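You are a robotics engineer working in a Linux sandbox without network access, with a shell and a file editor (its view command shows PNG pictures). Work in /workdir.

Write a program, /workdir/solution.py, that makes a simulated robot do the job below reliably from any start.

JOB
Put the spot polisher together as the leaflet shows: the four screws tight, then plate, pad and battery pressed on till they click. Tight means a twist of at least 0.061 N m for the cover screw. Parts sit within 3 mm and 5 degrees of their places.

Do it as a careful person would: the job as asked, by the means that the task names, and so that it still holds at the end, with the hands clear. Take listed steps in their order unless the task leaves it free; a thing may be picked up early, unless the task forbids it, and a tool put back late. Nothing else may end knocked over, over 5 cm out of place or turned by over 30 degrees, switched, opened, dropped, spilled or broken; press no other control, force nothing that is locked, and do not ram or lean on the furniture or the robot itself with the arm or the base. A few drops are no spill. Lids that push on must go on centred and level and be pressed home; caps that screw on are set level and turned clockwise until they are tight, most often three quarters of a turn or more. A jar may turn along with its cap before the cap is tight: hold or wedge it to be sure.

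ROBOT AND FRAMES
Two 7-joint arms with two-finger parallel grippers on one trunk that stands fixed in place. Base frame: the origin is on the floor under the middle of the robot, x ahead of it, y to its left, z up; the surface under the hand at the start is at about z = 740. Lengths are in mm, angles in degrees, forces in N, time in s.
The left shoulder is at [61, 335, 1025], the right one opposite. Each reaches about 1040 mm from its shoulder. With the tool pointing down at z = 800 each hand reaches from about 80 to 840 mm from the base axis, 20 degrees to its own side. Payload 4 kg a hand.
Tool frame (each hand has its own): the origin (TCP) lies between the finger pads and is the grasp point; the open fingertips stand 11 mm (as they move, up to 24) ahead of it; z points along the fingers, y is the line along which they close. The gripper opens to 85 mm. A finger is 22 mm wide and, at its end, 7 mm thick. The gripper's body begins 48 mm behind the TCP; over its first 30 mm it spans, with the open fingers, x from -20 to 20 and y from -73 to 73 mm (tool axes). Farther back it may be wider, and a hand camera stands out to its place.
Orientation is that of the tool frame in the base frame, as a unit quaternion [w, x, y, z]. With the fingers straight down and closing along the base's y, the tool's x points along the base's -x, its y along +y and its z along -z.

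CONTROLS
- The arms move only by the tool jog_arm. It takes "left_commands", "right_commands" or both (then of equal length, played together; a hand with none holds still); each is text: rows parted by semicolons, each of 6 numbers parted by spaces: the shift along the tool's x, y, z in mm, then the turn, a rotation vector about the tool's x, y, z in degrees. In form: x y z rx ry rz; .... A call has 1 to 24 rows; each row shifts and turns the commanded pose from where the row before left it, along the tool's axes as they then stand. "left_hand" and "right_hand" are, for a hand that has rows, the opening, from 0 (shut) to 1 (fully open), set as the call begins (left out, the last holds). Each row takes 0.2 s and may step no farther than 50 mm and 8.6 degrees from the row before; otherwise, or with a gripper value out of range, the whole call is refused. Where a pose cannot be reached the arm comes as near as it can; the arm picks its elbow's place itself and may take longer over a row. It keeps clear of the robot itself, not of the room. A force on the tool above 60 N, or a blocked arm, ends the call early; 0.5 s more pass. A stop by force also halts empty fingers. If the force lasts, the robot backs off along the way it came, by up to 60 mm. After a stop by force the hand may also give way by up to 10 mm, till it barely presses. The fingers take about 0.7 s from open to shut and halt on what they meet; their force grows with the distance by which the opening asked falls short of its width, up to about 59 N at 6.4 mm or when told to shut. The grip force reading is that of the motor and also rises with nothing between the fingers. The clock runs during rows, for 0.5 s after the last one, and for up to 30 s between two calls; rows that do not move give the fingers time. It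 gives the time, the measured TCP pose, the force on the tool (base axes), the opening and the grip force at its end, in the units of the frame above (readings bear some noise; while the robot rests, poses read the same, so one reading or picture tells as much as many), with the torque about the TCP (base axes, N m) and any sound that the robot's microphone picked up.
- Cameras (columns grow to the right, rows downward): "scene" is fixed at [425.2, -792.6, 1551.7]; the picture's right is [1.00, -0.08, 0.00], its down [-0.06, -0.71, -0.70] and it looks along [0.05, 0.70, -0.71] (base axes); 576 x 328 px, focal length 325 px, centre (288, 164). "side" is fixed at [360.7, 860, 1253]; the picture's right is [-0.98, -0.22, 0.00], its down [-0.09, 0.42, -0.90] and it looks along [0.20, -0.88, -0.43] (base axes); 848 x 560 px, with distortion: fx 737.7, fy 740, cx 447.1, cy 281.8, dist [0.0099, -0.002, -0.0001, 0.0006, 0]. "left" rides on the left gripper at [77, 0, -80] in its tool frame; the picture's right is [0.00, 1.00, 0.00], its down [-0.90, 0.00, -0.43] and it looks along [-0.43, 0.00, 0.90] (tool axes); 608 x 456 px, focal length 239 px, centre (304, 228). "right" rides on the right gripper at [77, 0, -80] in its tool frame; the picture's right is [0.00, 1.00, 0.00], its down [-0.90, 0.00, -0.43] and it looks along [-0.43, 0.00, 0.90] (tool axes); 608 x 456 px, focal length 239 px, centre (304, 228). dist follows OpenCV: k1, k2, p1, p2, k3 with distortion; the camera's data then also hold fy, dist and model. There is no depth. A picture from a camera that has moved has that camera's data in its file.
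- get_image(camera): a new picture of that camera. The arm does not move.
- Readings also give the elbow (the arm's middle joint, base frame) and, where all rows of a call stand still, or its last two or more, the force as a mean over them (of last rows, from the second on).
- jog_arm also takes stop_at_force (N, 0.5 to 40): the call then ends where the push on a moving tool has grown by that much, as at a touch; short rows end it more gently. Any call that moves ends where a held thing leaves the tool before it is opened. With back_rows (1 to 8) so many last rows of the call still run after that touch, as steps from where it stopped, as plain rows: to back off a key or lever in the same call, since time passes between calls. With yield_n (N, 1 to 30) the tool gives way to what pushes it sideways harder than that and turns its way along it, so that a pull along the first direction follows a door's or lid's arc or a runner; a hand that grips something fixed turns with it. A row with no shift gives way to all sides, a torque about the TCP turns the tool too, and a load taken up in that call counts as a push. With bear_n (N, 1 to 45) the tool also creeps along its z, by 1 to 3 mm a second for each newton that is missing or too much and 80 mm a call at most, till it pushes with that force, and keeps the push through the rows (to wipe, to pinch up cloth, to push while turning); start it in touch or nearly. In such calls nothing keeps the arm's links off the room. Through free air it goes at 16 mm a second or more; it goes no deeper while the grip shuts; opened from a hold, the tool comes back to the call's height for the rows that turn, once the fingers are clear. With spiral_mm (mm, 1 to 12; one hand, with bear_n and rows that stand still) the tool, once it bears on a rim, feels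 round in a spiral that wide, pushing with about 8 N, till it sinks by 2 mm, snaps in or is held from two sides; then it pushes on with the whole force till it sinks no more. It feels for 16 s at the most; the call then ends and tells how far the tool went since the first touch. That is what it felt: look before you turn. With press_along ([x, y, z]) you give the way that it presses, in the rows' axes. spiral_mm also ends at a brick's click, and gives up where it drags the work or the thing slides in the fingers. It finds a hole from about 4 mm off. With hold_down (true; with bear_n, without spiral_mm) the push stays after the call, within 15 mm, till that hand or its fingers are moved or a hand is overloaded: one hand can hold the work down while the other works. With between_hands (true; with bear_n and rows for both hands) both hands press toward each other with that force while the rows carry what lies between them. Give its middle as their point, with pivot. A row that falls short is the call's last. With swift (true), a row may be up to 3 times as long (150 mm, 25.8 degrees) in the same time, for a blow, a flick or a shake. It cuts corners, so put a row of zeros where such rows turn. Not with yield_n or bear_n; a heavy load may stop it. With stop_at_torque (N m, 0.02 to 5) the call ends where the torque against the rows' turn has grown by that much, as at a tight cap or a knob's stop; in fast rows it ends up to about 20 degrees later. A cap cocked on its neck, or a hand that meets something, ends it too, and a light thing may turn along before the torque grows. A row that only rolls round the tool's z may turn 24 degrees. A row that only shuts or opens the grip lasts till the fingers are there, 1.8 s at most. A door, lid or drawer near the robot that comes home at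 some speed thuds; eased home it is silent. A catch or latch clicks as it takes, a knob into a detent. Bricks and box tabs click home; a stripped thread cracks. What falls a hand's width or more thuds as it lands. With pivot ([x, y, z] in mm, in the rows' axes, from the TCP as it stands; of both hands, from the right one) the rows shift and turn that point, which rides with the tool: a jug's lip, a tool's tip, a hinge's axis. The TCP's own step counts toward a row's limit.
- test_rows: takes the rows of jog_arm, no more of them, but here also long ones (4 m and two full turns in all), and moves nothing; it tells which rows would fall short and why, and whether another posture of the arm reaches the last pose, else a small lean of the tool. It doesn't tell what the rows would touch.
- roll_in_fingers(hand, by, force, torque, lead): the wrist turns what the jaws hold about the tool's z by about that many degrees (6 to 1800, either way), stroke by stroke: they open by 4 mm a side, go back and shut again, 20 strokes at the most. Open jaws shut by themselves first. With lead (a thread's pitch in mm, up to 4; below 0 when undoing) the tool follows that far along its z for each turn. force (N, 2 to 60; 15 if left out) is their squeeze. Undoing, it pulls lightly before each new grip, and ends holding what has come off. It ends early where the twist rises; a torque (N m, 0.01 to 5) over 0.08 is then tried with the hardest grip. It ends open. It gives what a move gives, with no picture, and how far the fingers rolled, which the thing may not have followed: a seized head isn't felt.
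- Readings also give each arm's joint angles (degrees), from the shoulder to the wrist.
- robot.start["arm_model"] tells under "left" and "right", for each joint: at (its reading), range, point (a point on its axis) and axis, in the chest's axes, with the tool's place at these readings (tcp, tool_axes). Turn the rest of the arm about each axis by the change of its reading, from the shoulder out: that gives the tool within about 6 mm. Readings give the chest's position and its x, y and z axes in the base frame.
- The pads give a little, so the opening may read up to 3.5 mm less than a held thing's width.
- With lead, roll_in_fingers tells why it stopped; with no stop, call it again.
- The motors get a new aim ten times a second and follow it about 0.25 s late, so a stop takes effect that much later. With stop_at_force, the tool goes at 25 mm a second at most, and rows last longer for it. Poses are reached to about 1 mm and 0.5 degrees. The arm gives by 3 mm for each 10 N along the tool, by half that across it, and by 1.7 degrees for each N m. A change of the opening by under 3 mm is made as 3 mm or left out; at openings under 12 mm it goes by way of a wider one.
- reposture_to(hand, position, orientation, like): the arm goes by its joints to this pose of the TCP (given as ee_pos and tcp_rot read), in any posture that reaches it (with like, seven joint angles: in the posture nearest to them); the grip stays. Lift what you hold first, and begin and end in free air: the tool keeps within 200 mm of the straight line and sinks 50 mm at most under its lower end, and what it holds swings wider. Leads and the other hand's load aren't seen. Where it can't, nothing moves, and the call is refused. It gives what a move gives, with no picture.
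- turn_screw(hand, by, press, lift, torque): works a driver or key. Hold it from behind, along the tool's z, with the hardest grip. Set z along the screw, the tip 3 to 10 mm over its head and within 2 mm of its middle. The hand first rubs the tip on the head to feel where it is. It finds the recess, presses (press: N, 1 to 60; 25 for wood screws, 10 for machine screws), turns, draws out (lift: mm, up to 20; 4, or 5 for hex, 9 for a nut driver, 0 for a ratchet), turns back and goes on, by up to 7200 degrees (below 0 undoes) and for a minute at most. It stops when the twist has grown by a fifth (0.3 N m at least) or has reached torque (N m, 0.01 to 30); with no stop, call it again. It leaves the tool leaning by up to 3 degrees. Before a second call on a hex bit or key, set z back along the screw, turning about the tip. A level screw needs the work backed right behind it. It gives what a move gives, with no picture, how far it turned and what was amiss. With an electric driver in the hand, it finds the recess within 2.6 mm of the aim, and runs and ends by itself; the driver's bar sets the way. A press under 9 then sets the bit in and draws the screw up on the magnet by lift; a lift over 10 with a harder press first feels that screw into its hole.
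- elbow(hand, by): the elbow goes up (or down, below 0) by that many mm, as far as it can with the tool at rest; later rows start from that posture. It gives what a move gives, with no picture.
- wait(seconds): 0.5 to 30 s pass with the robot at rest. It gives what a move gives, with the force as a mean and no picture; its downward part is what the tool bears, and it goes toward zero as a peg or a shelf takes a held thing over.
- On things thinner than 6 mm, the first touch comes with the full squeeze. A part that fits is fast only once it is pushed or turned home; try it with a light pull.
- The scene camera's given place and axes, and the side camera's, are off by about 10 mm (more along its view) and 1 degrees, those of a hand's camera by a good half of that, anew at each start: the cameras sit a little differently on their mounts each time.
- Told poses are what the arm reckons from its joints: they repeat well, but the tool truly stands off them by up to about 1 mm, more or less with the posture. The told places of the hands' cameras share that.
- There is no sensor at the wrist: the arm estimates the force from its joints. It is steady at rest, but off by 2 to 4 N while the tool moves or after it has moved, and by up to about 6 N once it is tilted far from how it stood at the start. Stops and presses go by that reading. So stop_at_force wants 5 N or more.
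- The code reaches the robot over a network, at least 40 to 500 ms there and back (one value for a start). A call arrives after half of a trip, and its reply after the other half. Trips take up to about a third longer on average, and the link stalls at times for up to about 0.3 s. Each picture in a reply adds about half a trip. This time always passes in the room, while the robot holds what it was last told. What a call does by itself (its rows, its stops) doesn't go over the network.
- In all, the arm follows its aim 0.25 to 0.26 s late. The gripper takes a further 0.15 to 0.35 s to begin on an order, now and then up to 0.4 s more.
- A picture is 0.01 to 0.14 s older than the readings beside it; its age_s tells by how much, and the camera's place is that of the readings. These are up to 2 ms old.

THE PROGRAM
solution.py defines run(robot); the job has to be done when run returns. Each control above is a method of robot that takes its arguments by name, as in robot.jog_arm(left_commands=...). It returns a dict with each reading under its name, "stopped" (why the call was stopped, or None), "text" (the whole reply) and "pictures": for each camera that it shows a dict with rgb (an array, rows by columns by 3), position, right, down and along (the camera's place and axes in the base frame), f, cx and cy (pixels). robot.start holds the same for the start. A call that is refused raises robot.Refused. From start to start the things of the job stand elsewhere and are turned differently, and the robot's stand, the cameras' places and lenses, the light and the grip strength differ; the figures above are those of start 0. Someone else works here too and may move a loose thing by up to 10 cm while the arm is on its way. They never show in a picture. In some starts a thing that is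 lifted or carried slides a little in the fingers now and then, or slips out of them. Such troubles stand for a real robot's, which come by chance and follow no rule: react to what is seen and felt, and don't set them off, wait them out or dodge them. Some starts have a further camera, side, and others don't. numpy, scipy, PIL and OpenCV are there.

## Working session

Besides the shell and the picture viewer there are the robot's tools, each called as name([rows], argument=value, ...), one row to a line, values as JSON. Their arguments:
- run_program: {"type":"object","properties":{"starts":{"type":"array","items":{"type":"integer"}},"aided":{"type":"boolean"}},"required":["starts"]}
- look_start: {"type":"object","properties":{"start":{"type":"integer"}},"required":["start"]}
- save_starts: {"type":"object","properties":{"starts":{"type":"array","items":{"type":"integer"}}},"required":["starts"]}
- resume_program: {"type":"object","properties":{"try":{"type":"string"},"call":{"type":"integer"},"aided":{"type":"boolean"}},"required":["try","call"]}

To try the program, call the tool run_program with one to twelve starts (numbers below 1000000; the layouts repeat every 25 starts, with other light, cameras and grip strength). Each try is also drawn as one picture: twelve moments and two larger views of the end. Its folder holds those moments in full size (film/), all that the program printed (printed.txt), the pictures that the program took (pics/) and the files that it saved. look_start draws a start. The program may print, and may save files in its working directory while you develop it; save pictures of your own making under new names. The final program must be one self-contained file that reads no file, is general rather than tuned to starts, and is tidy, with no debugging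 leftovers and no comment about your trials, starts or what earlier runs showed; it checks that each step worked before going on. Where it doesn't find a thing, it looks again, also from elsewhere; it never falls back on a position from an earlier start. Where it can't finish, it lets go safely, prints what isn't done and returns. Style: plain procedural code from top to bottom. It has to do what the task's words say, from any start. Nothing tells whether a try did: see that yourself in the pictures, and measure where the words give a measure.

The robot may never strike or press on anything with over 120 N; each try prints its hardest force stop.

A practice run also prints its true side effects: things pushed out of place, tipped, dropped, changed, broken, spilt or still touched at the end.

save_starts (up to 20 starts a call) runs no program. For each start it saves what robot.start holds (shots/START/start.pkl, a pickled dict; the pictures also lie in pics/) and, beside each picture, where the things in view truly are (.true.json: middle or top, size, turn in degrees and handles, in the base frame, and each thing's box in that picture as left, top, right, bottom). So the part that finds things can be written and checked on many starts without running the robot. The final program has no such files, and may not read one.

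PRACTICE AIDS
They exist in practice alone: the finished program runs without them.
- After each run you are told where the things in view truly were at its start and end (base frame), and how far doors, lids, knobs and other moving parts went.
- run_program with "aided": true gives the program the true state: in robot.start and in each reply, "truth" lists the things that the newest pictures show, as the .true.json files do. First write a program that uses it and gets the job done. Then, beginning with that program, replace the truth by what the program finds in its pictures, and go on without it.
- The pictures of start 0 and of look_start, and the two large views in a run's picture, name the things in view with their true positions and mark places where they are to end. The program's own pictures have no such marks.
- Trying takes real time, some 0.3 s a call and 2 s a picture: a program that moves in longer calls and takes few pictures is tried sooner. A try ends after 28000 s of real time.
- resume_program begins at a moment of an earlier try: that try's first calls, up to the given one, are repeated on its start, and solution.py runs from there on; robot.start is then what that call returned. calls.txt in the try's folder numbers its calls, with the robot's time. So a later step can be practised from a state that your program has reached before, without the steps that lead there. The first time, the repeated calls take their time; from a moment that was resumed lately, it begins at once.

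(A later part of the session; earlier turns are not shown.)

```bash
cd /workdir; python3 - <<'E'
import json,os,collections
by=collections.defaultdict(list)
for s in range(40):
    d=json.load(open(f'shots/{s}/pics/000_scene.true.json'))
    for t in d['things']:
        by[t['name']].append((s,t))
for n,l in by.items():
    print(n,len(l))
    print('   ',' '.join(f"{s}:({t['centre'][0]:.0f},{t['centre'][1]:.0f},{t['centre'][2]:.0f}|y{t['yaw']:.0f}"+(f" T{t['tilt']}" if (t['tilt'] and n!='cover screw') or (n=='cover screw' and t['tilt'] not in(83,84)) else '')+")" for s,t in l if s<27))
E
```

```text
small red bearing 40
    0:(677,361,746|y56) 1:(717,317,746|y36) 2:(441,107,746|y-171) 3:(374,248,746|y-11) 4:(458,-87,746|y-18) 5:(522,374,746|y161) 6:(470,331,746|y-142) 7:(683,-44,746|y158) 8:(471,46,746|y76) 9:(663,353,746|y-107) 10:(728,43,746|y-36) 11:(803,-18,746|y-131) 12:(766,120,746|y45) 13:(709,388,746|y-102) 14:(565,254,746|y-135) 15:(465,121,746|y-177) 16:(619,339,746|y158) 17:(450,175,746|y-123) 18:(771,197,746|y-176) 19:(466,-214,746|y135) 20:(615,278,746|y-152) 21:(507,-71,746|y-82) 22:(759,133,746|y58) 23:(753,314,746|y-66) 24:(685,-119,746|y-59) 25:(677,361,746|y56) 26:(717,317,746|y36)
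spindle gear 40
    0:(771,-422,780|y119) 1:(509,-341,780|y142) 2:(786,-93,780|y-86) 3:(509,-260,780|y-145) 4:(739,-192,776|y-7 T36) 5:(453,-355,755|y-72 T105) 6:(799,-333,780|y-105) 7:(657,70,776|y60 T29) 8:(664,28,776|y29 T29) 9:(501,-171,780|y-27) 10:(692,-58,754|y-69 T105) 11:(576,-415,780|y-105) 12:(601,-195,791|y-117) 13:(661,-297,780|y60) 14:(655,-459,780|y1) 15:(492,-100,780|y-178) 16:(820,29,780|y50) 17:(860,-106,754|y106 T105) 18:(711,-75,780|y105) 19:(643,-319,780|y106) 20:(445,2,780|y-113) 21:(808,-272,780|y-93) 22:(796,12,780|y-54) 23:(655,-270,780|y-16) 24:(798,-279,780|y-57) 25:(771,-422,780|y119) 26:(509,-341,780|y142)
gear cover 40
    0:(452,208,751|y-75) 1:(685,204,751|y32) 2:(673,425,751|y-77) 3:(678,352,751|y-155) 4:(378,184,751|y4) 5:(534,220,751|y18) 6:(807,315,751|y34) 7:(698,233,751|y171) 8:(599,338,751|y70) 9:(690,424,751|y7) 10:(691,289,751|y97) 11:(431,317,751|y52) 12:(472,340,751|y-4) 13:(713,463,751|y-76) 14:(635,241,751|y4) 15:(578,374,751|y-110) 16:(532,421,751|y-86) 17:(743,415,751|y54) 18:(767,123,751|y15) 19:(559,137,751|y86) 20:(382,410,751|y159) 21:(666,205,751|y179) 22:(676,131,751|y-160) 23:(523,486,751|y-176) 24:(547,249,751|y164) 25:(452,208,751|y-75) 26:(685,204,751|y32)
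large blue bearing 40
    0:(682,-32,747|y-23) 1:(559,210,747|y30) 2:(431,183,747|y-161) 3:(645,140,747|y-42) 4:(470,94,747|y-138) 5:(690,-42,747|y18) 6:(523,102,747|y-84) 7:(786,91,747|y95) 8:(389,7,747|y-158) 9:(759,275,747|y-16) 10:(594,250,747|y57) 11:(707,304,747|y-87) 12:(752,175,747|y176) 13:(731,281,747|y94) 14:(589,174,747|y-123) 15:(868,387,747|y65) 16:(773,352,747|y124) 17:(464,128,747|y19) 18:(530,435,747|y-31) 19:(808,190,747|y-51) 20:(575,448,747|y109) 21:(775,-35,747|y-144) 22:(476,16,747|y-90) 23:(416,241,747|y125) 24:(433,-29,747|y153) 25:(682,-32,747|y-23) 26:(559,210,747|y30)
spindle spacer 40
    0:(615,224,744|y-126) 1:(759,70,744|y55) 2:(509,231,744|y8) 3:(446,129,744|y-162) 4:(670,277,744|y-140) 5:(771,-38,744|y-20) 6:(819,8,744|y-173) 7:(602,235,744|y-4) 8:(485,108,744|y14) 9:(528,102,744|y-113) 10:(617,364,744|y-6) 11:(715,105,744|y167) 12:(506,247,744|y13) 13:(680,302,744|y-35) 14:(510,186,744|y-154) 15:(760,141,744|y111) 16:(731,330,744|y-2) 17:(704,296,744|y-123) 18:(638,312,744|y39) 19:(749,-256,744|y76) 20:(652,410,744|y-28) 21:(698,12,744|y-85) 22:(805,-202,744|y175) 23:(488,315,744|y60) 24:(653,173,744|y-106) 25:(615,224,744|y-126) 26:(759,70,744|y55)
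brass counterweight 40
    0:(399,-50,746|y177) 1:(532,350,746|y-146) 2:(466,297,746|y6) 3:(755,68,746|y69) 4:(748,-134,746|y-136) 5:(432,0,746|y9) 6:(504,179,746|y-48) 7:(499,342,746|y118) 8:(387,70,746|y-108) 9:(760,148,746|y136) 10:(690,121,746|y162) 11:(651,220,746|y-25) 12:(721,412,746|y150) 13:(554,308,746|y174) 14:(431,178,746|y10) 15:(736,3,746|y-78) 16:(531,220,746|y177) 17:(832,214,746|y96) 18:(616,207,746|y-47) 19:(479,66,746|y58) 20:(697,152,746|y-4) 21:(386,141,746|y-44) 22:(529,204,746|y64) 23:(679,399,746|y103) 24:(773,163,746|y-84) 25:(399,-50,746|y177) 26:(532,350,746|y-146)
head shroud 40
    0:(711,80,761|y-39) 1:(617,337,761|y40) 2:(480,-59,761|y118) 3:(474,218,761|y-139) 4:(749,165,761|y152) 5:(718,138,761|y-141) 6:(372,178,761|y112) 7:(365,118,761|y73) 8:(696,309,761|y9) 9:(501,247,761|y95) 10:(795,30,761|y164) 11:(545,-89,761|y-179) 12:(728,-79,761|y-100) 13:(463,277,761|y-131) 14:(769,251,761|y72) 15:(793,346,761|y-78) 16:(500,131,761|y130) 17:(528,63,761|y-101) 18:(497,115,761|y-167) 19:(721,109,761|y18) 20:(843,449,761|y-125) 21:(688,89,761|y-76) 22:(599,296,761|y54) 23:(778,243,761|y-5) 24:(713,77,761|y-1) 25:(711,80,761|y-39) 26:(617,337,761|y40)
cover screw 154
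    0:(670,-163,743|y38) 0:(664,-353,743|y148) 0:(429,-454,743|y-5) 0:(492,-171,743|y-153) 1:(461,-109,743|y-138) 1:(492,-8,743|y149) 1:(679,-384,743|y-94) 1:(505,-103,743|y-144) 2:(363,-68,743|y-130) 2:(754,34,743|y-32) 2:(687,-305,743|y-130) 2:(368,-274,743|y140) 3:(776,-262,743|y91) 3:(606,-258,743|y63) 3:(662,-245,743|y-11) 3:(421,-141,743|y-152) 4:(639,-307,743|y0) 4:(453,-31,743|y163) 4:(811,-149,743|y-65) 4:(778,-349,743|y28) 5:(387,-184,743|y155) 5:(799,-304,743|y-51) 5:(712,-288,754|y125 T0) 5:(411,-66,743|y-104) 6:(531,-307,743|y-107) 6:(499,-304,743|y103) 6:(477,-391,743|y164) 6:(778,24,743|y8) 7:(429,10,743|y-169) 7:(768,-319,743|y-10) 7:(454,-284,743|y0) 7:(605,-362,743|y-119) 8:(505,-238,743|y-15) 8:(690,50,743|y-13) 8:(635,-197,743|y49) 8:(652,-291,743|y-23) 9:(605,-335,743|y18) 9:(809,-74,743|y4) 9:(777,-305,743|y84) 10:(479,-176,743|y-85) 10:(462,-282,743|y80) 10:(421,-484,743|y-75) 11:(403,-315,743|y146) 11:(568,-330,743|y-91) 11:(402,-270,743|y-151) 12:(755,-330,743|y15) 12:(667,-331,743|y-19) 12:(495,-106,743|y145) 12:(501,-232,743|y45) 13:(667,-142,743|y-36) 13:(520,-144,743|y108) 13:(367,11,743|y-87) 13:(415,-70,743|y-170) 14:(463,-251,743|y165) 14:(424,-425,743|y-96) 14:(657,-262,743|y78) 14:(427,-268,743|y-123) 15:(704,82,743|y146) 15:(845,-169,743|y-67) 15:(769,-364,743|y-26) 15:(523,-185,743|y-87) 16:(553,-345,743|y-59) 16:(786,-80,743|y-50) 16:(830,-52,743|y-96) 16:(468,-109,743|y-62) 17:(866,-3,743|y16) 17:(587,-340,743|y-60) 17:(884,-173,743|y-109) 18:(442,-216,743|y-175) 18:(520,-236,743|y99) 18:(519,-162,743|y-157) 18:(756,-141,743|y141) 19:(480,-408,743|y-129) 19:(698,-182,743|y-83) 19:(513,-246,743|y-116) 19:(798,-301,743|y50) 20:(685,7,743|y-50) 20:(515,-138,743|y-82) 20:(732,58,743|y-69) 20:(495,-385,743|y-172) 21:(658,-32,743|y-174) 21:(484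,-298,743|y115) 21:(457,-160,743|y-142) 21:(553,-258,743|y42) 22:(737,-14,743|y-2) 22:(810,-272,743|y18) 22:(706,-341,754|y-151 T0) 22:(760,-185,743|y17) 23:(774,-252,743|y-22) 23:(478,-88,743|y12) 23:(493,-235,743|y107) 23:(556,-297,743|y105) 24:(788,-368,743|y174) 24:(422,-124,743|y82) 24:(413,-159,743|y-126) 24:(410,-333,743|y169) 25:(670,-163,743|y38) 25:(664,-353,743|y148) 25:(429,-454,743|y-5) 25:(492,-171,743|y-153) 26:(461,-109,743|y-138) 26:(492,-8,743|y149) 26:(679,-384,743|y-94) 26:(505,-103,743|y-144)
backing plate 40
    0:(770,-176,755|y65) 1:(472,92,755|y-112) 2:(705,137,755|y-5) 3:(768,-82,755|y39) 4:(623,-246,755|y132) 5:(642,-257,755|y130) 6:(466,-2,755|y86) 7:(770,-34,755|y-153) 8:(681,-73,755|y56) 9:(903,369,755|y-16) 10:(469,-19,755|y60) 11:(834,-74,755|y-4) 12:(803,-232,755|y-15) 13:(712,84,755|y153) 14:(433,-170,755|y-111) 15:(719,253,755|y-148) 16:(770,221,755|y-131) 17:(769,-5,755|y-15) 18:(506,-96,755|y139) 19:(699,-63,755|y-37) 20:(798,40,755|y19) 21:(711,342,755|y-139) 22:(695,-82,755|y149) 23:(454,129,755|y-135) 24:(666,-43,755|y-38) 25:(770,-176,755|y65) 26:(472,92,755|y-112)
spot pad 40
    0:(768,-44,751|y78) 1:(737,-60,751|y104) 2:(767,245,751|y51) 3:(475,-44,751|y173) 4:(675,23,751|y30) 5:(709,325,751|y-5) 6:(718,207,751|y-138) 7:(534,257,751|y-21) 8:(457,-36,751|y30) 9:(481,-19,751|y147) 10:(707,-153,751|y55) 11:(739,-60,751|y17) 12:(698,93,751|y143) 13:(708,-13,751|y99) 14:(677,-52,751|y178) 15:(487,35,751|y100) 16:(533,19,751|y-59) 17:(460,-201,751|y64) 18:(855,-307,751|y-17) 19:(384,-250,751|y67) 20:(467,191,751|y-81) 21:(685,-105,751|y-175) 22:(456,-139,751|y-8) 23:(730,123,751|y-101) 24:(767,-125,751|y-13) 25:(768,-44,751|y78) 26:(737,-60,751|y104)
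slim battery pack 40
    0:(495,-310,769|y105) 1:(783,-291,770|y-15 T37) 2:(891,-179,769|y90) 3:(489,-419,769|y25) 4:(368,-296,769|y-29) 5:(756,-408,769|y-151) 6:(822,-75,769|y-4) 7:(494,-196,769|y-25) 8:(755,-392,769|y28) 9:(830,-194,771|y162 T7) 10:(832,-307,769|y-150) 11:(759,-449,769|y-138) 12:(421,-100,769|y161) 13:(458,47,769|y-170) 14:(736,-444,770|y-93 T37) 15:(483,-257,769|y128) 16:(417,-177,769|y-132) 17:(447,-11,769|y80) 18:(701,-322,769|y90 T35) 19:(797,-460,770|y-178 T37) 20:(786,-88,769|y174) 21:(599,-250,769|y92) 22:(580,-495,769|y-78) 23:(786,-100,769|y2) 24:(487,-347,769|y122) 25:(495,-310,769|y105) 26:(783,-291,770|y-15 T37)
tee hex key 40
    0:(605,-395,797|y-90) 1:(605,-345,797|y-90) 2:(605,-295,797|y-90) 3:(605,-395,797|y-90) 4:(605,-395,797|y-90) 5:(605,-345,797|y-90) 6:(655,-295,797|y-90) 7:(605,-295,797|y-90) 8:(605,-295,797|y-90) 9:(655,-245,797|y-90) 10:(605,-395,797|y-90) 11:(655,-345,797|y-90) 12:(605,-295,797|y-90) 13:(605,-245,797|y-90) 14:(605,-395,797|y-90) 15:(655,-295,797|y-90) 16:(655,-295,797|y-90) 17:(655,-245,797|y-90) 18:(655,-345,797|y-90) 19:(605,-495,797|y-90) 20:(605,-245,797|y-90) 21:(605,-395,797|y-90) 22:(605,-395,797|y-90) 23:(605,-245,797|y-90) 24:(605,-395,797|y-90) 25:(605,-395,797|y-90) 26:(605,-345,797|y-90)
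```

```bash
cd /workdir; mkdir -p tmp; python3 - <<'E'
from PIL import Image
import os
for k,ss in enumerate([[2,3,4,5],[6,7,8,9],[10,11,12,13],[14,15,16,17],[18,19,20,21],[22,23,24,25]]):
    im=Image.new('RGB',(1696,1120))
    for i,s in enumerate(ss):
        a=Image.open(f'shots/{s}/pics/000_side.png'); print(s,a.size, Image.open(f'shots/{s}/pics/000_scene.png').size, Image.open(f'shots/{s}/pics/000_left.png').size)
        im.paste(a,((i%2)*848,(i//2)*560))
    im.save(f'tmp/m{k}.png')
E
```

```text
2 (848, 560) (576, 328) (608, 456)
3 (848, 560) (576, 328) (608, 456)
4 (848, 560) (576, 328) (608, 456)
5 (848, 560) (576, 328) (608, 456)
6 (848, 560) (576, 328) (608, 456)
7 (848, 560) (576, 328) (608, 456)
8 (848, 560) (576, 328) (608, 456)
9 (848, 560) (576, 328) (608, 456)
10 (848, 560) (576, 328) (608, 456)
11 (848, 560) (576, 328) (608, 456)
12 (848, 560) (576, 328) (608, 456)
13 (848, 560) (576, 328) (608, 456)
14 (848, 560) (576, 328) (608, 456)
15 (848, 560) (576, 328) (608, 456)
16 (848, 560) (576, 328) (608, 456)
17 (848, 560) (576, 328) (608, 456)
18 (848, 560) (576, 328) (608, 456)
19 (848, 560) (576, 328) (608, 456)
20 (848, 560) (576, 328) (608, 456)
21 (848, 560) (576, 328) (608, 456)
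22 (848, 560) (576, 328) (608, 456)
23 (848, 560) (576, 328) (608, 456)
24 (848, 560) (576, 328) (608, 456)
25 (848, 560) (576, 328) (608, 456)
```

View /workdir/tmp/m0.png

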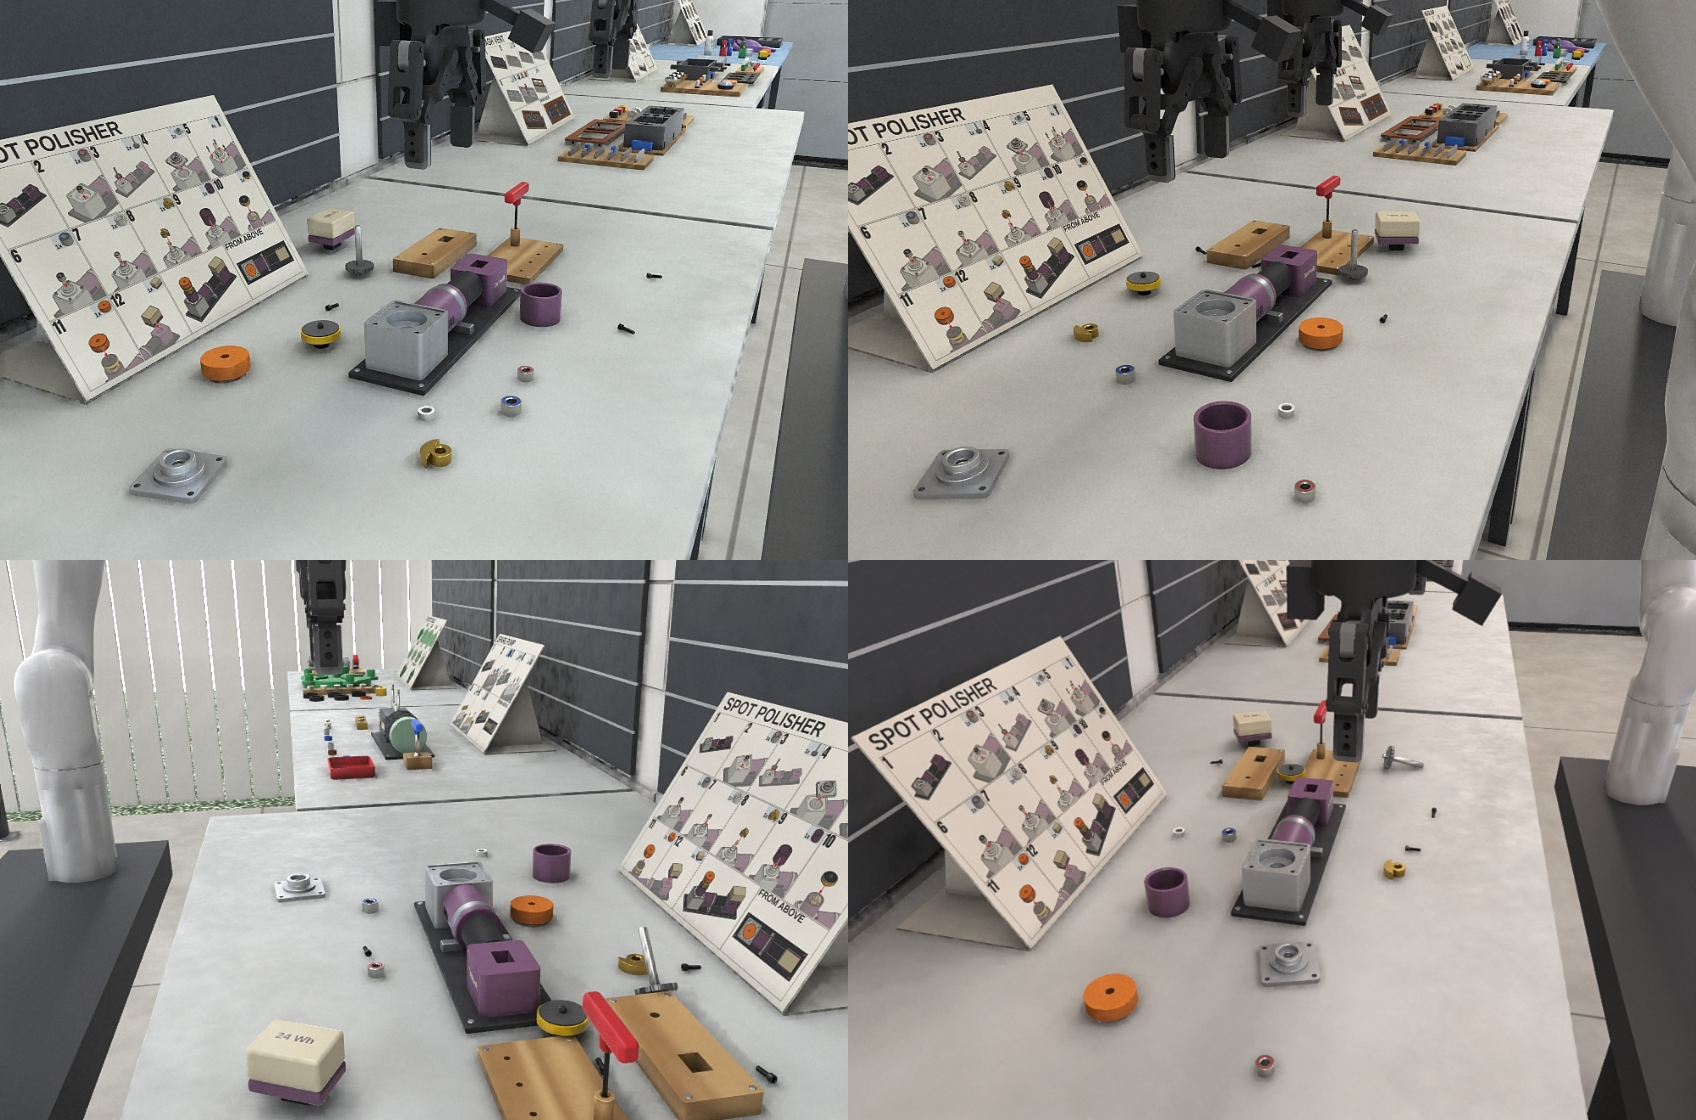

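```bash
cd /workdir; mkdir -p dev; cat > dev/base.py <<'E'
import numpy as np, cv2, time, pickle, os, sys
from scipy.spatial.transform import Rotation as Rot

def q2m(q): return Rot.from_quat([q[1],q[2],q[3],q[0]]).as_matrix()
def m2q(m):
    q=Rot.from_matrix(m).as_quat(); return [q[3],q[0],q[1],q[2]]
def rz(a): return Rot.from_euler('z',a,degrees=True).as_matrix()
def ry(a): return Rot.from_euler('y',a,degrees=True).as_matrix()
def rx(a): return Rot.from_euler('x',a,degrees=True).as_matrix()
DOWN=np.diag([-1.,1,-1])
S={}
def init(robot):
    S['r']=robot; S['last']=robot.start
    for h in('left','right'):
        S[h]=[np.array(robot.start[h+'_ee_pos'],float),q2m(robot.start[h+'_tcp_rot'])]
def meas(h):
    return np.array(S['last'][h+'_ee_pos'],float),q2m(S['last'][h+'_tcp_rot'])
def rows_to(p0,R0,p1,R1,step=45,turn=8):
    rv=Rot.from_matrix(R0.T@R1).as_rotvec(degrees=True)
    n=max(1,int(np.ceil(max(np.linalg.norm(p1-p0)/step,np.linalg.norm(rv)/turn))))
    out=[];R=R0
    for i in range(n):
        out.append(np.r_[R.T@(p1-p0)/n,rv/n]); R=R@Rot.from_rotvec(rv/n,degrees=True).as_matrix()
    return out
def txt(rows): return '; '.join(' '.join('%.3f'%v for v in r) for r in rows)
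def go(h,p,R=None,grip=None,step=45,**kw):
    p0,R0=S[h]; p=np.array(p,float); R=R0 if R is None else R
    rows=rows_to(p0,R0,p,R,step)
    for i in range(0,len(rows),24):
        a={h+'_commands':txt(rows[i:i+24])}
        if grip is not None: a[h+'_hand']=grip
        t=time.time()
        r=S['r'].jog_arm(**a,**kw); S['last']=r
    S[h]=[p,R]
    m,Rm=meas(h)
    print('go',h,np.round(p,1),'err',np.round(m-p,2),np.round(Rot.from_matrix(Rm@R.T).as_rotvec(degrees=True),2),r['stopped'],'F',r[h+'_force'],'clock',r['clock'],'real %.2f'%(time.time()-t),list(r.get('pictures',{})))
    return r
def snap(c,name=None):
    t=time.time()
    r=S['r'].get_image(camera=c)
    p=r['pictures'][c]
    if name:
        pickle.dump((p,{k:v for k,v in r.items() if k!='pictures'}),open(name+'.pkl','wb'))
    print('snap',c,name,'real %.2f'%(time.time()-t))
    return p
E
cat dev/base.py > solution.py; cat >> solution.py <<'E'
def run(robot):
    init(robot)
    print(os.getcwd())
    r=go('right',[419,-300,1071])
    print(r['text']); print(list(r))
    R=ry(-30)@DOWN
    for i,(x,y,z) in enumerate([(780,120,1000),(780,0,1000),(780,-110,1000),(860,-130,990),(860,0,990),(860,140,990),(820,140,930),(820,0,930),(820,-130,930)]):
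        go('left',[x,y,z],R)
        snap('left','leaf%d'%i)
    go('left',[600,0,1000],DOWN)
    for i,(x,y,z) in enumerate([(560,60,900),(560,-50,900),(560,-150,900)]):
        go('left',[x,y,z],DOWN)
        snap('left','body%d'%i)
E
```

```text
(no output)
```

run_program(starts=[0], aided=true)

```text
start 0: the program ran to its end; ended at 29 s after 26 calls; force stops 0; side effects: none; picture: runs/004_start0/film.png
truly, at the start (base frame, mm): small red bearing middle [677.0, 361.0, 746.0], turned 56.0 degrees; spindle gear middle [771.0, -422.0, 780.0], turned 119.0 degrees; gear cover middle [452.0, 208.0, 751.0], turned -75.0 degrees; large blue bearing middle [682.0, -32.0, 747.0], turned -23.0 degrees; spindle spacer middle [615.0, 224.0, 744.0], turned -126.0 degrees; brass counterweight middle [399.0, -50.0, 746.0], turned 177.0 degrees; head shroud middle [711.0, 80.0, 761.0], turned -39.0 degrees; cover screw middle [670.0, -163.0, 743.0], turned 38.0 degrees; cover screw middle [664.0, -353.0, 743.0], turned 148.0 degrees; cover screw middle [429.0, -454.0, 743.0], turned -5.0 degrees; cover screw middle [492.0, -171.0, 743.0], turned -153.0 degrees; backing plate middle [770.0, -176.0, 755.0], turned 65.0 degrees; spot pad middle [768.0, -44.0, 751.0], turned 78.0 degrees; slim battery pack middle [495.0, -310.0, 769.0], turned 105.0 degrees; tee hex key middle [605.0, -395.0, 797.0], turned -90.0 degrees
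truly, at the end (base frame, mm): small red bearing middle [677.0, 361.0, 746.0], turned 56.0 degrees; spindle gear middle [771.0, -422.0, 780.0], turned 119.0 degrees; gear cover middle [452.0, 208.0, 751.0], turned -75.0 degrees; large blue bearing middle [682.0, -32.0, 747.0], turned -23.0 degrees; spindle spacer middle [615.0, 224.0, 744.0], turned -126.0 degrees; brass counterweight middle [399.0, -50.0, 746.0], turned 177.0 degrees; head shroud middle [711.0, 80.0, 761.0], turned -39.0 degrees; cover screw middle [670.0, -163.0, 743.0], turned 38.0 degrees; cover screw middle [664.0, -353.0, 743.0], turned 148.0 degrees; cover screw middle [429.0, -454.0, 743.0], turned -5.0 degrees; cover screw middle [492.0, -171.0, 743.0], turned -153.0 degrees; backing plate middle [770.0, -176.0, 755.0], turned 65.0 degrees; spot pad middle [768.0, -44.0, 751.0], turned 78.0 degrees; slim battery pack middle [495.0, -310.0, 769.0], turned 105.0 degrees; tee hex key middle [605.0, -395.0, 797.0], turned -90.0 degrees
 7.8, 79.0, 167.2]
right_elbow: [119.0, -378.0, 1438.9]
right joints allow a turn about the tool's z of: [350.0, -10.0]
chest position: [-0.1, -0.0, 1024.8]
chest axes: [[1.0, 0.0, 0.0001], [0.0, 1.0, 0.0], [-0.0001, 0.0, 1.0]]
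['stopped', 'text', 'clock', 'left_ee_pos', 'left_tcp_rot', 'left_force', 'left_wrist_torque', 'left_grip_width', 'left_grip_force', 'left_joint angles', 'left_elbow', 'right_ee_pos', 'right_tcp_rot', 'right_force', 'right_wrist_torque', 'right_grip_width', 'right_grip_force', 'right_joint angles', 'right_elbow', "right joints allow a turn about the tool's z of", 'chest position', 'chest axes', 'truth', 'pictures']
go left [ 780.  120. 1000.] err [ 0.7 -1.1  0.7] [-0.19  0.09 -0.17] None F [-0.4, 1.5, -1.2] clock 3.6 real 2.11 []
snap left leaf0 real 0.97
go left [ 780.    0. 1000.] err [0.9 1.1 0.5] [-0.11 -0.13 -0.03] None F [-0.2, 1.2, -2.4] clock 5.9 real 1.76 []
snap left leaf1 real 1.05
go left [ 780. -110. 1000.] err [-0.9 34.1 -0.1] [-0.22 -0.13 -0.06] None F [-0.5, 2.5, -1.1] clock 8.9 real 2.38 []
snap left leaf2 real 0.86
go left [ 860. -130.  990.] err [-79.3  54.1   8.7] [-0.22 -0.27 -0.06] None F [-1.5, 2.4, -1.0] clock 10.4 real 1.35 []
snap left leaf3 real 0.84
go left [860.   0. 990.] err [-78.9  53.3   7. ] [-0.22 -0.27 -0.06] None F [-1.2, 1.2, -2.1] clock 13.4 real 2.70 []
snap left leaf4 real 1.18
go left [860. 140. 990.] err [-78.7  54.5   7.3] [-0.22 -0.27 -0.06] None F [-0.8, 2.0, -0.7] clock 15.3 real 1.86 []
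snap left leaf5 real 0.97
go left [820. 140. 930.] err [-78.3  52.9   7. ] [-0.22 -0.38 -0.06] None F [-0.9, 1.7, -1.6] clock 16.9 real 1.39 []
snap left leaf6 real 0.97
go left [820.   0. 930.] err [-77.6  53.    6.7] [-0.03 -0.16  0.11] None F [-1.1, 1.7, -0.1] clock 18.7 real 1.63 []
snap left leaf7 real 1.14
go left [ 820. -130.  930.] err [-78.1  52.7   7.7] [-0.03 -0.16  0.11] None F [-0.3, 1.5, -1.6] clock 20.3 real 1.30 []
snap left leaf8 real 0.98
go left [ 600.    0. 1000.] err [-78.8  54.2   6.5] [-0.34 -0.8  -0.11] None F [0.1, -0.2, -1.6] clock 22.5 real 1.79 []
go left [560.  60. 900.] err [-77.3  53.6   5.7] [-0.23 -0.46 -0.11] None F [-0.6, 0.0, -0.5] clock 24.6 real 1.85 []
snap left body0 real 1.31
go left [560. -50. 900.] err [-77.7  55.    7.2] [-0.23 -0.46 -0.11] None F [-0.1, -1.3, -0.7] clock 26.9 real 2.41 []
snap left body1 real 0.99
go left [ 560. -150.  900.] err [-77.5  54.9   6.8] [ 0.   -0.34  0.  ] None F [-0.7, 0.1, -1.5] clock 28.6 real 1.33 []
snap left body2 real 0.93
```

```bash
cd /workdir; ls -R runs/004_start0; head -c 2500 runs/004_start0/printed.txt; cat runs/004_start0/calls.txt | cut -c1-200 | head -12; python3 - <<'E'
from PIL import Image
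import glob
fs=sorted(glob.glob('runs/004_start0/pics/*left.png'))
print(fs)
E
```

```text
runs/004_start0:
body0.pkl
body1.pkl
body2.pkl
calls.txt
film
film.png
leaf0.pkl
leaf1.pkl
leaf2.pkl
leaf3.pkl
leaf4.pkl
leaf5.pkl
leaf6.pkl
leaf7.pkl
leaf8.pkl
pics
printed.txt
solution.py

runs/004_start0/film:
00_0s.png
01_0s.png
02_6s.png
03_6s.png
04_13s.png
05_13s.png
06_19s.png
07_19s.png
08_25s.png
09_25s.png
10_29s.png
11_29s.png

runs/004_start0/pics:
000_left.json
000_left.png
000_right.json
000_right.png
000_scene.json
000_scene.png
000_side.json
000_side.png
003_left.json
003_left.png
006_left.json
006_left.png
008_left.json
008_left.png
010_left.json
010_left.png
013_left.json
013_left.png
015_left.json
015_left.png
017_left.json
017_left.png
020_left.json
020_left.png
022_left.json
022_left.png
026_left.json
026_left.png
028_left.json
028_left.png
030_left.json
030_left.png
/workdir/runs/004_start0
go right [ 419. -300. 1071.] err [-0.6 -0.5 -0.1] [ 0.23 -0.11 -0.  ] None F [-1.3, 0.2, -0.4] clock 1.3 real 1.27 []
clock: 1.3
left_ee_pos: [443.8, 120.5, 1065.3]
left_tcp_rot: [0.0, 0.0, 1.0, 0.0]
left_force: [-0.1, 0.4, -0.5]
left_wrist_torque: [-0.04, 0.01, -0.05]
left_grip_width: 85.1
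left_grip_force: 0.0
left_joint angles: [6.7, 20.6, -31.8, 81.0, 10.8, 81.5, 141.5]
left_elbow: [203.8, 318.9, 1420.0]
right_ee_pos: [418.4, -300.5, 1070.9]
right_tcp_rot: [0.001, -0.002, 1.0, 0.002]
right_force: [-1.3, 0.2, -0.4]
right_wrist_torque: [-0.01, 0.16, 0.11]
right_grip_width: 85.1
right_grip_force: 0.1
right_joint angles: [-33.8, 11.0, -45.8, 93.3, 7.8, 79.0, 167.2]
right_elbow: [119.0, -378.0, 1438.9]
right joints allow a turn about the tool's z of: [350.0, -10.0]
chest position: [-0.1, -0.0, 1024.8]
chest axes: [[1.0, 0.0, 0.0001], [0.0, 1.0, 0.0], [-0.0001, 0.0, 1.0]]
['stopped', 'text', 'clock', 'left_ee_pos', 'left_tcp_rot', 'left_force', 'left_wrist_torque', 'left_grip_width', 'left_grip_force', 'left_joint angles', 'left_elbow', 'right_ee_pos', 'right_tcp_rot', 'right_force', 'right_wrist_torque', 'right_grip_width', 'right_grip_force', 'right_joint angles', 'right_elbow', "right joints allow a turn about the tool's z of", 'chest position', 'chest axes', 'truth', 'pictures']
go left [ 780.  120. 1000.] err [ 0.7 -1.1  0.7] [-0.19  0.09 -0.17] None F [-0.4, 1.5, -1.2] clock 3.6 real 2.11 []
snap left leaf0 real 0.97
go left [ 780.    0. 1000.] err [0.9 1.1 0.5] [-0.11 -0.13 -0.03] None F [-0.2, 1.2, -2.4] clock 5.9 real 1.76 []
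snap left leaf1 real 1.05
go left [ 780. -110. 1000.] err [-0.9 34.1 -0.1] [-0.22 -0.13 -0.06] None F [-0.5, 2.5, -1.1] clock 8.9 real 2.38 []
snap left leaf2 real 0.86
go left [ 860. -130.  990.] err [-79.3  54.1   8.7] [-0.22 -0.27 -0.06] None F [-1.5, 2.4, -1.0] clock 10.4 real 1.35 []
snap left leaf3 real 0.84
go left [860.   0. 990.] err [-78.9  53.3   7. ] [-0.22 -0.27 -0.06] None F [-1.2, 1.2, -2.1] clock 13.4 real 2.70 []
snap left leaf4 real 1.18
go left [860. 140. 990.] err [-78.7  54.5   7.3] [-0.22 -0.27 -0.06] None F [-0.8, 2.0, -0.7] clock 15.3 real 1.86 []
snap left leaf5 real 0.97
go left [820. 140. 930.] err [-78.3  52.9   7. ] [-0.22 -0.38 -0.06] None F [-0.9, 1.7, -1.6] clock 16.9 real 1.39 []
snap left leaf6 real 0.97
go left [820.   0. 930.] err [-77.6  53.    6.7] [-0.03 -0.16  0.11] None F [-1.1, 1.7, -0.1] clock 18.7 real 1.63 []
snap left leaf7 real 1.14
go left [ 820. -130.  9301 1.3 s jog_arm
2 3.6 s jog_arm
3 3.8 s get_image
4 5.9 s jog_arm
5 6.1 s get_image
6 8.9 s jog_arm
7 9.1 s get_image
8 10.4 s jog_arm
9 10.6 s get_image
10 13.4 s jog_arm
11 13.6 s get_image
12 15.3 s jog_arm
['runs/004_start0/pics/000_left.png', 'runs/004_start0/pics/003_left.png', 'runs/004_start0/pics/006_left.png', 'runs/004_start0/pics/008_left.png', 'runs/004_start0/pics/010_left.png', 'runs/004_start0/pics/013_left.png', 'runs/004_start0/pics/015_left.png', 'runs/004_start0/pics/017_left.png', 'runs/004_start0/pics/020_left.png', 'runs/004_start0/pics/022_left.png', 'runs/004_start0/pics/026_left.png', 'runs/004_start0/pics/028_left.png', 'runs/004_start0/pics/030_left.png']
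```

```bash
cd /workdir; python3 - <<'E'
from PIL import Image
import glob
fs=sorted(glob.glob('runs/004_start0/pics/*left.png'))[1:]
im=Image.new('RGB',(1824,1368))
for i,f in enumerate(fs[:9]):
    im.paste(Image.open(f).rotate(180),((i%3)*608,(i//3)*456))
im.save('tmp/a.png')
E
```

```text
(no output)
```

View /workdir/tmp/a.png

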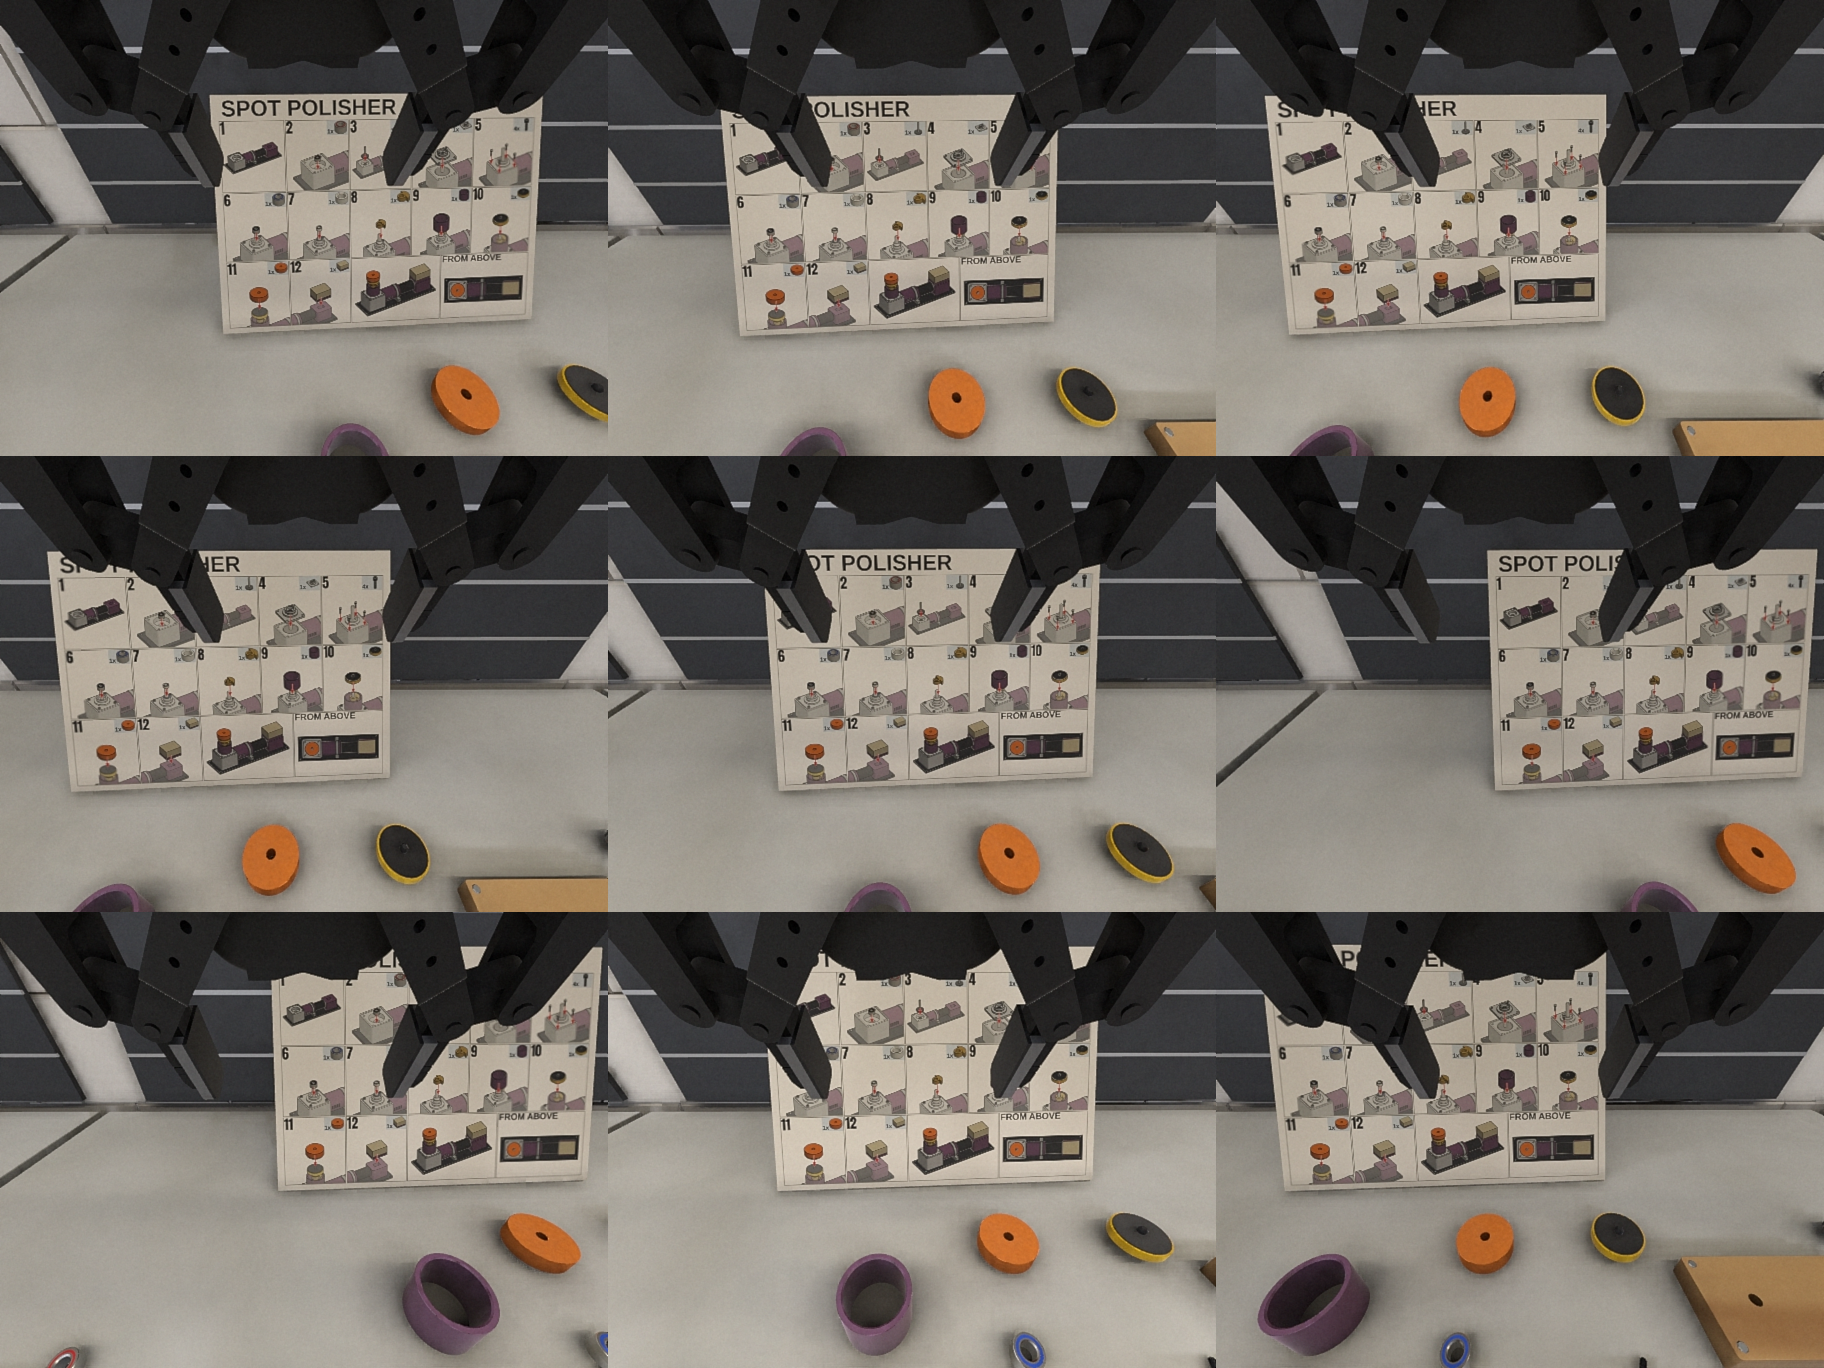

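```bash
cd /workdir; cat > dev/an.py <<'E'
import numpy as np, cv2, json, glob, os
from PIL import Image, ImageDraw
def load(path):
    path=path.replace('.png','').replace('.json','')
    c=json.load(open(path+'.json'))
    for k in('position','right','down','along'): c[k]=np.array(c[k],float)
    c['rgb']=np.array(Image.open(path+'.png').convert('RGB'))
    return c
def ray(c,u,v):
    d=c['along']+(u-c['cx'])/c['f']*c['right']+(v-c['cy'])/c.get('fy',c['f'])*c['down']
    return d/np.linalg.norm(d)
def onz(c,u,v,z):
    d=ray(c,u,v); return c['position']+d*(z-c['position'][2])/d[2]
def proj(c,P):
    d=np.asarray(P,float)-c['position']; z=d@c['along']
    return np.stack([c['cx']+c['f']*(d@c['right'])/z,c['cy']+c.get('fy',c['f'])*(d@c['down'])/z],-1)
def tri(obs):
    A=np.zeros((3,3));b=np.zeros(3)
    for c,u,v in obs:
        d=ray(c,u,v);M=np.eye(3)-np.outer(d,d);A+=M;b+=M@c['position']
    return np.linalg.solve(A,b)
def montage(ims,cols,out,scale=1,labels=None):
    ims=[Image.open(i).convert('RGB') if isinstance(i,str) else (Image.fromarray(i) if isinstance(i,np.ndarray) else i) for i in ims]
    ims=[i.resize((int(i.width*scale),int(i.height*scale)),Image.BICUBIC) for i in ims]
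    w=max(i.width for i in ims);h=max(i.height for i in ims)
    m=Image.new('RGB',(w*cols,h*((len(ims)+cols-1)//cols)))
    for k,i in enumerate(ims):
        if labels: ImageDraw.Draw(i).text((3,3),str(labels[k]),fill=(255,0,0))
        m.paste(i,((k%cols)*w,(k//cols)*h))
    m.save(out)
def ortho(c,x0,x1,y0,y1,z,s):
    xs=np.arange(x1,x0,-1/s);ys=np.arange(y1,y0,-1/s)
    X,Y=np.meshgrid(xs,ys,indexing='ij')
    uv=proj(c,np.stack([X,Y,np.full_like(X,z)],-1)).astype(np.float32)
    return cv2.remap(c['rgb'],uv[...,0]-.5,uv[...,1]-.5,cv2.INTER_CUBIC)
E
python3 - <<'E'
import sys; sys.path.insert(0,'dev')
from an import *
fs=sorted(glob.glob('runs/004_start0/pics/*left.png'))[1:]
a=load(fs[0]);b=load(fs[2])
def P(x,y,i): return (608-(x-608*i),456-y)
for p,q in [((210,95),(1265,95)),((543,96),(1606,95)),((224,333),(1290,334)),((532,319),(1606,320))]:
    print(tri([(a,*P(*p,0)),(b,*P(*q,2))]))
# housing per layout
ims=[]
for s in range(25):
    c=load(f'shots/{s}/pics/000_left'); d=load(f'shots/{s}/pics/000_right')
    o=ortho(c,330,930,-550,550,745,0.42); o2=ortho(d,330,930,-550,550,745,0.42)
    h=o.shape[1]//2
    o[:,h:]=o2[:,h:]
    for y in range(-500,501,100): cv2.line(o,(int((550-y)*.42),0),(int((550-y)*.42),6),(255,0,0))
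    ims.append(o)
montage(ims,4,'tmp/a.png',labels=list(range(25)))
E
```

```text
[1001.57500534  231.21540907  998.45940637]
[1019.44577363 -186.44086865  997.38355195]
[853.03909748 222.66677877 738.65716572]
[ 873.85575415 -196.92935759  739.19050785]
```

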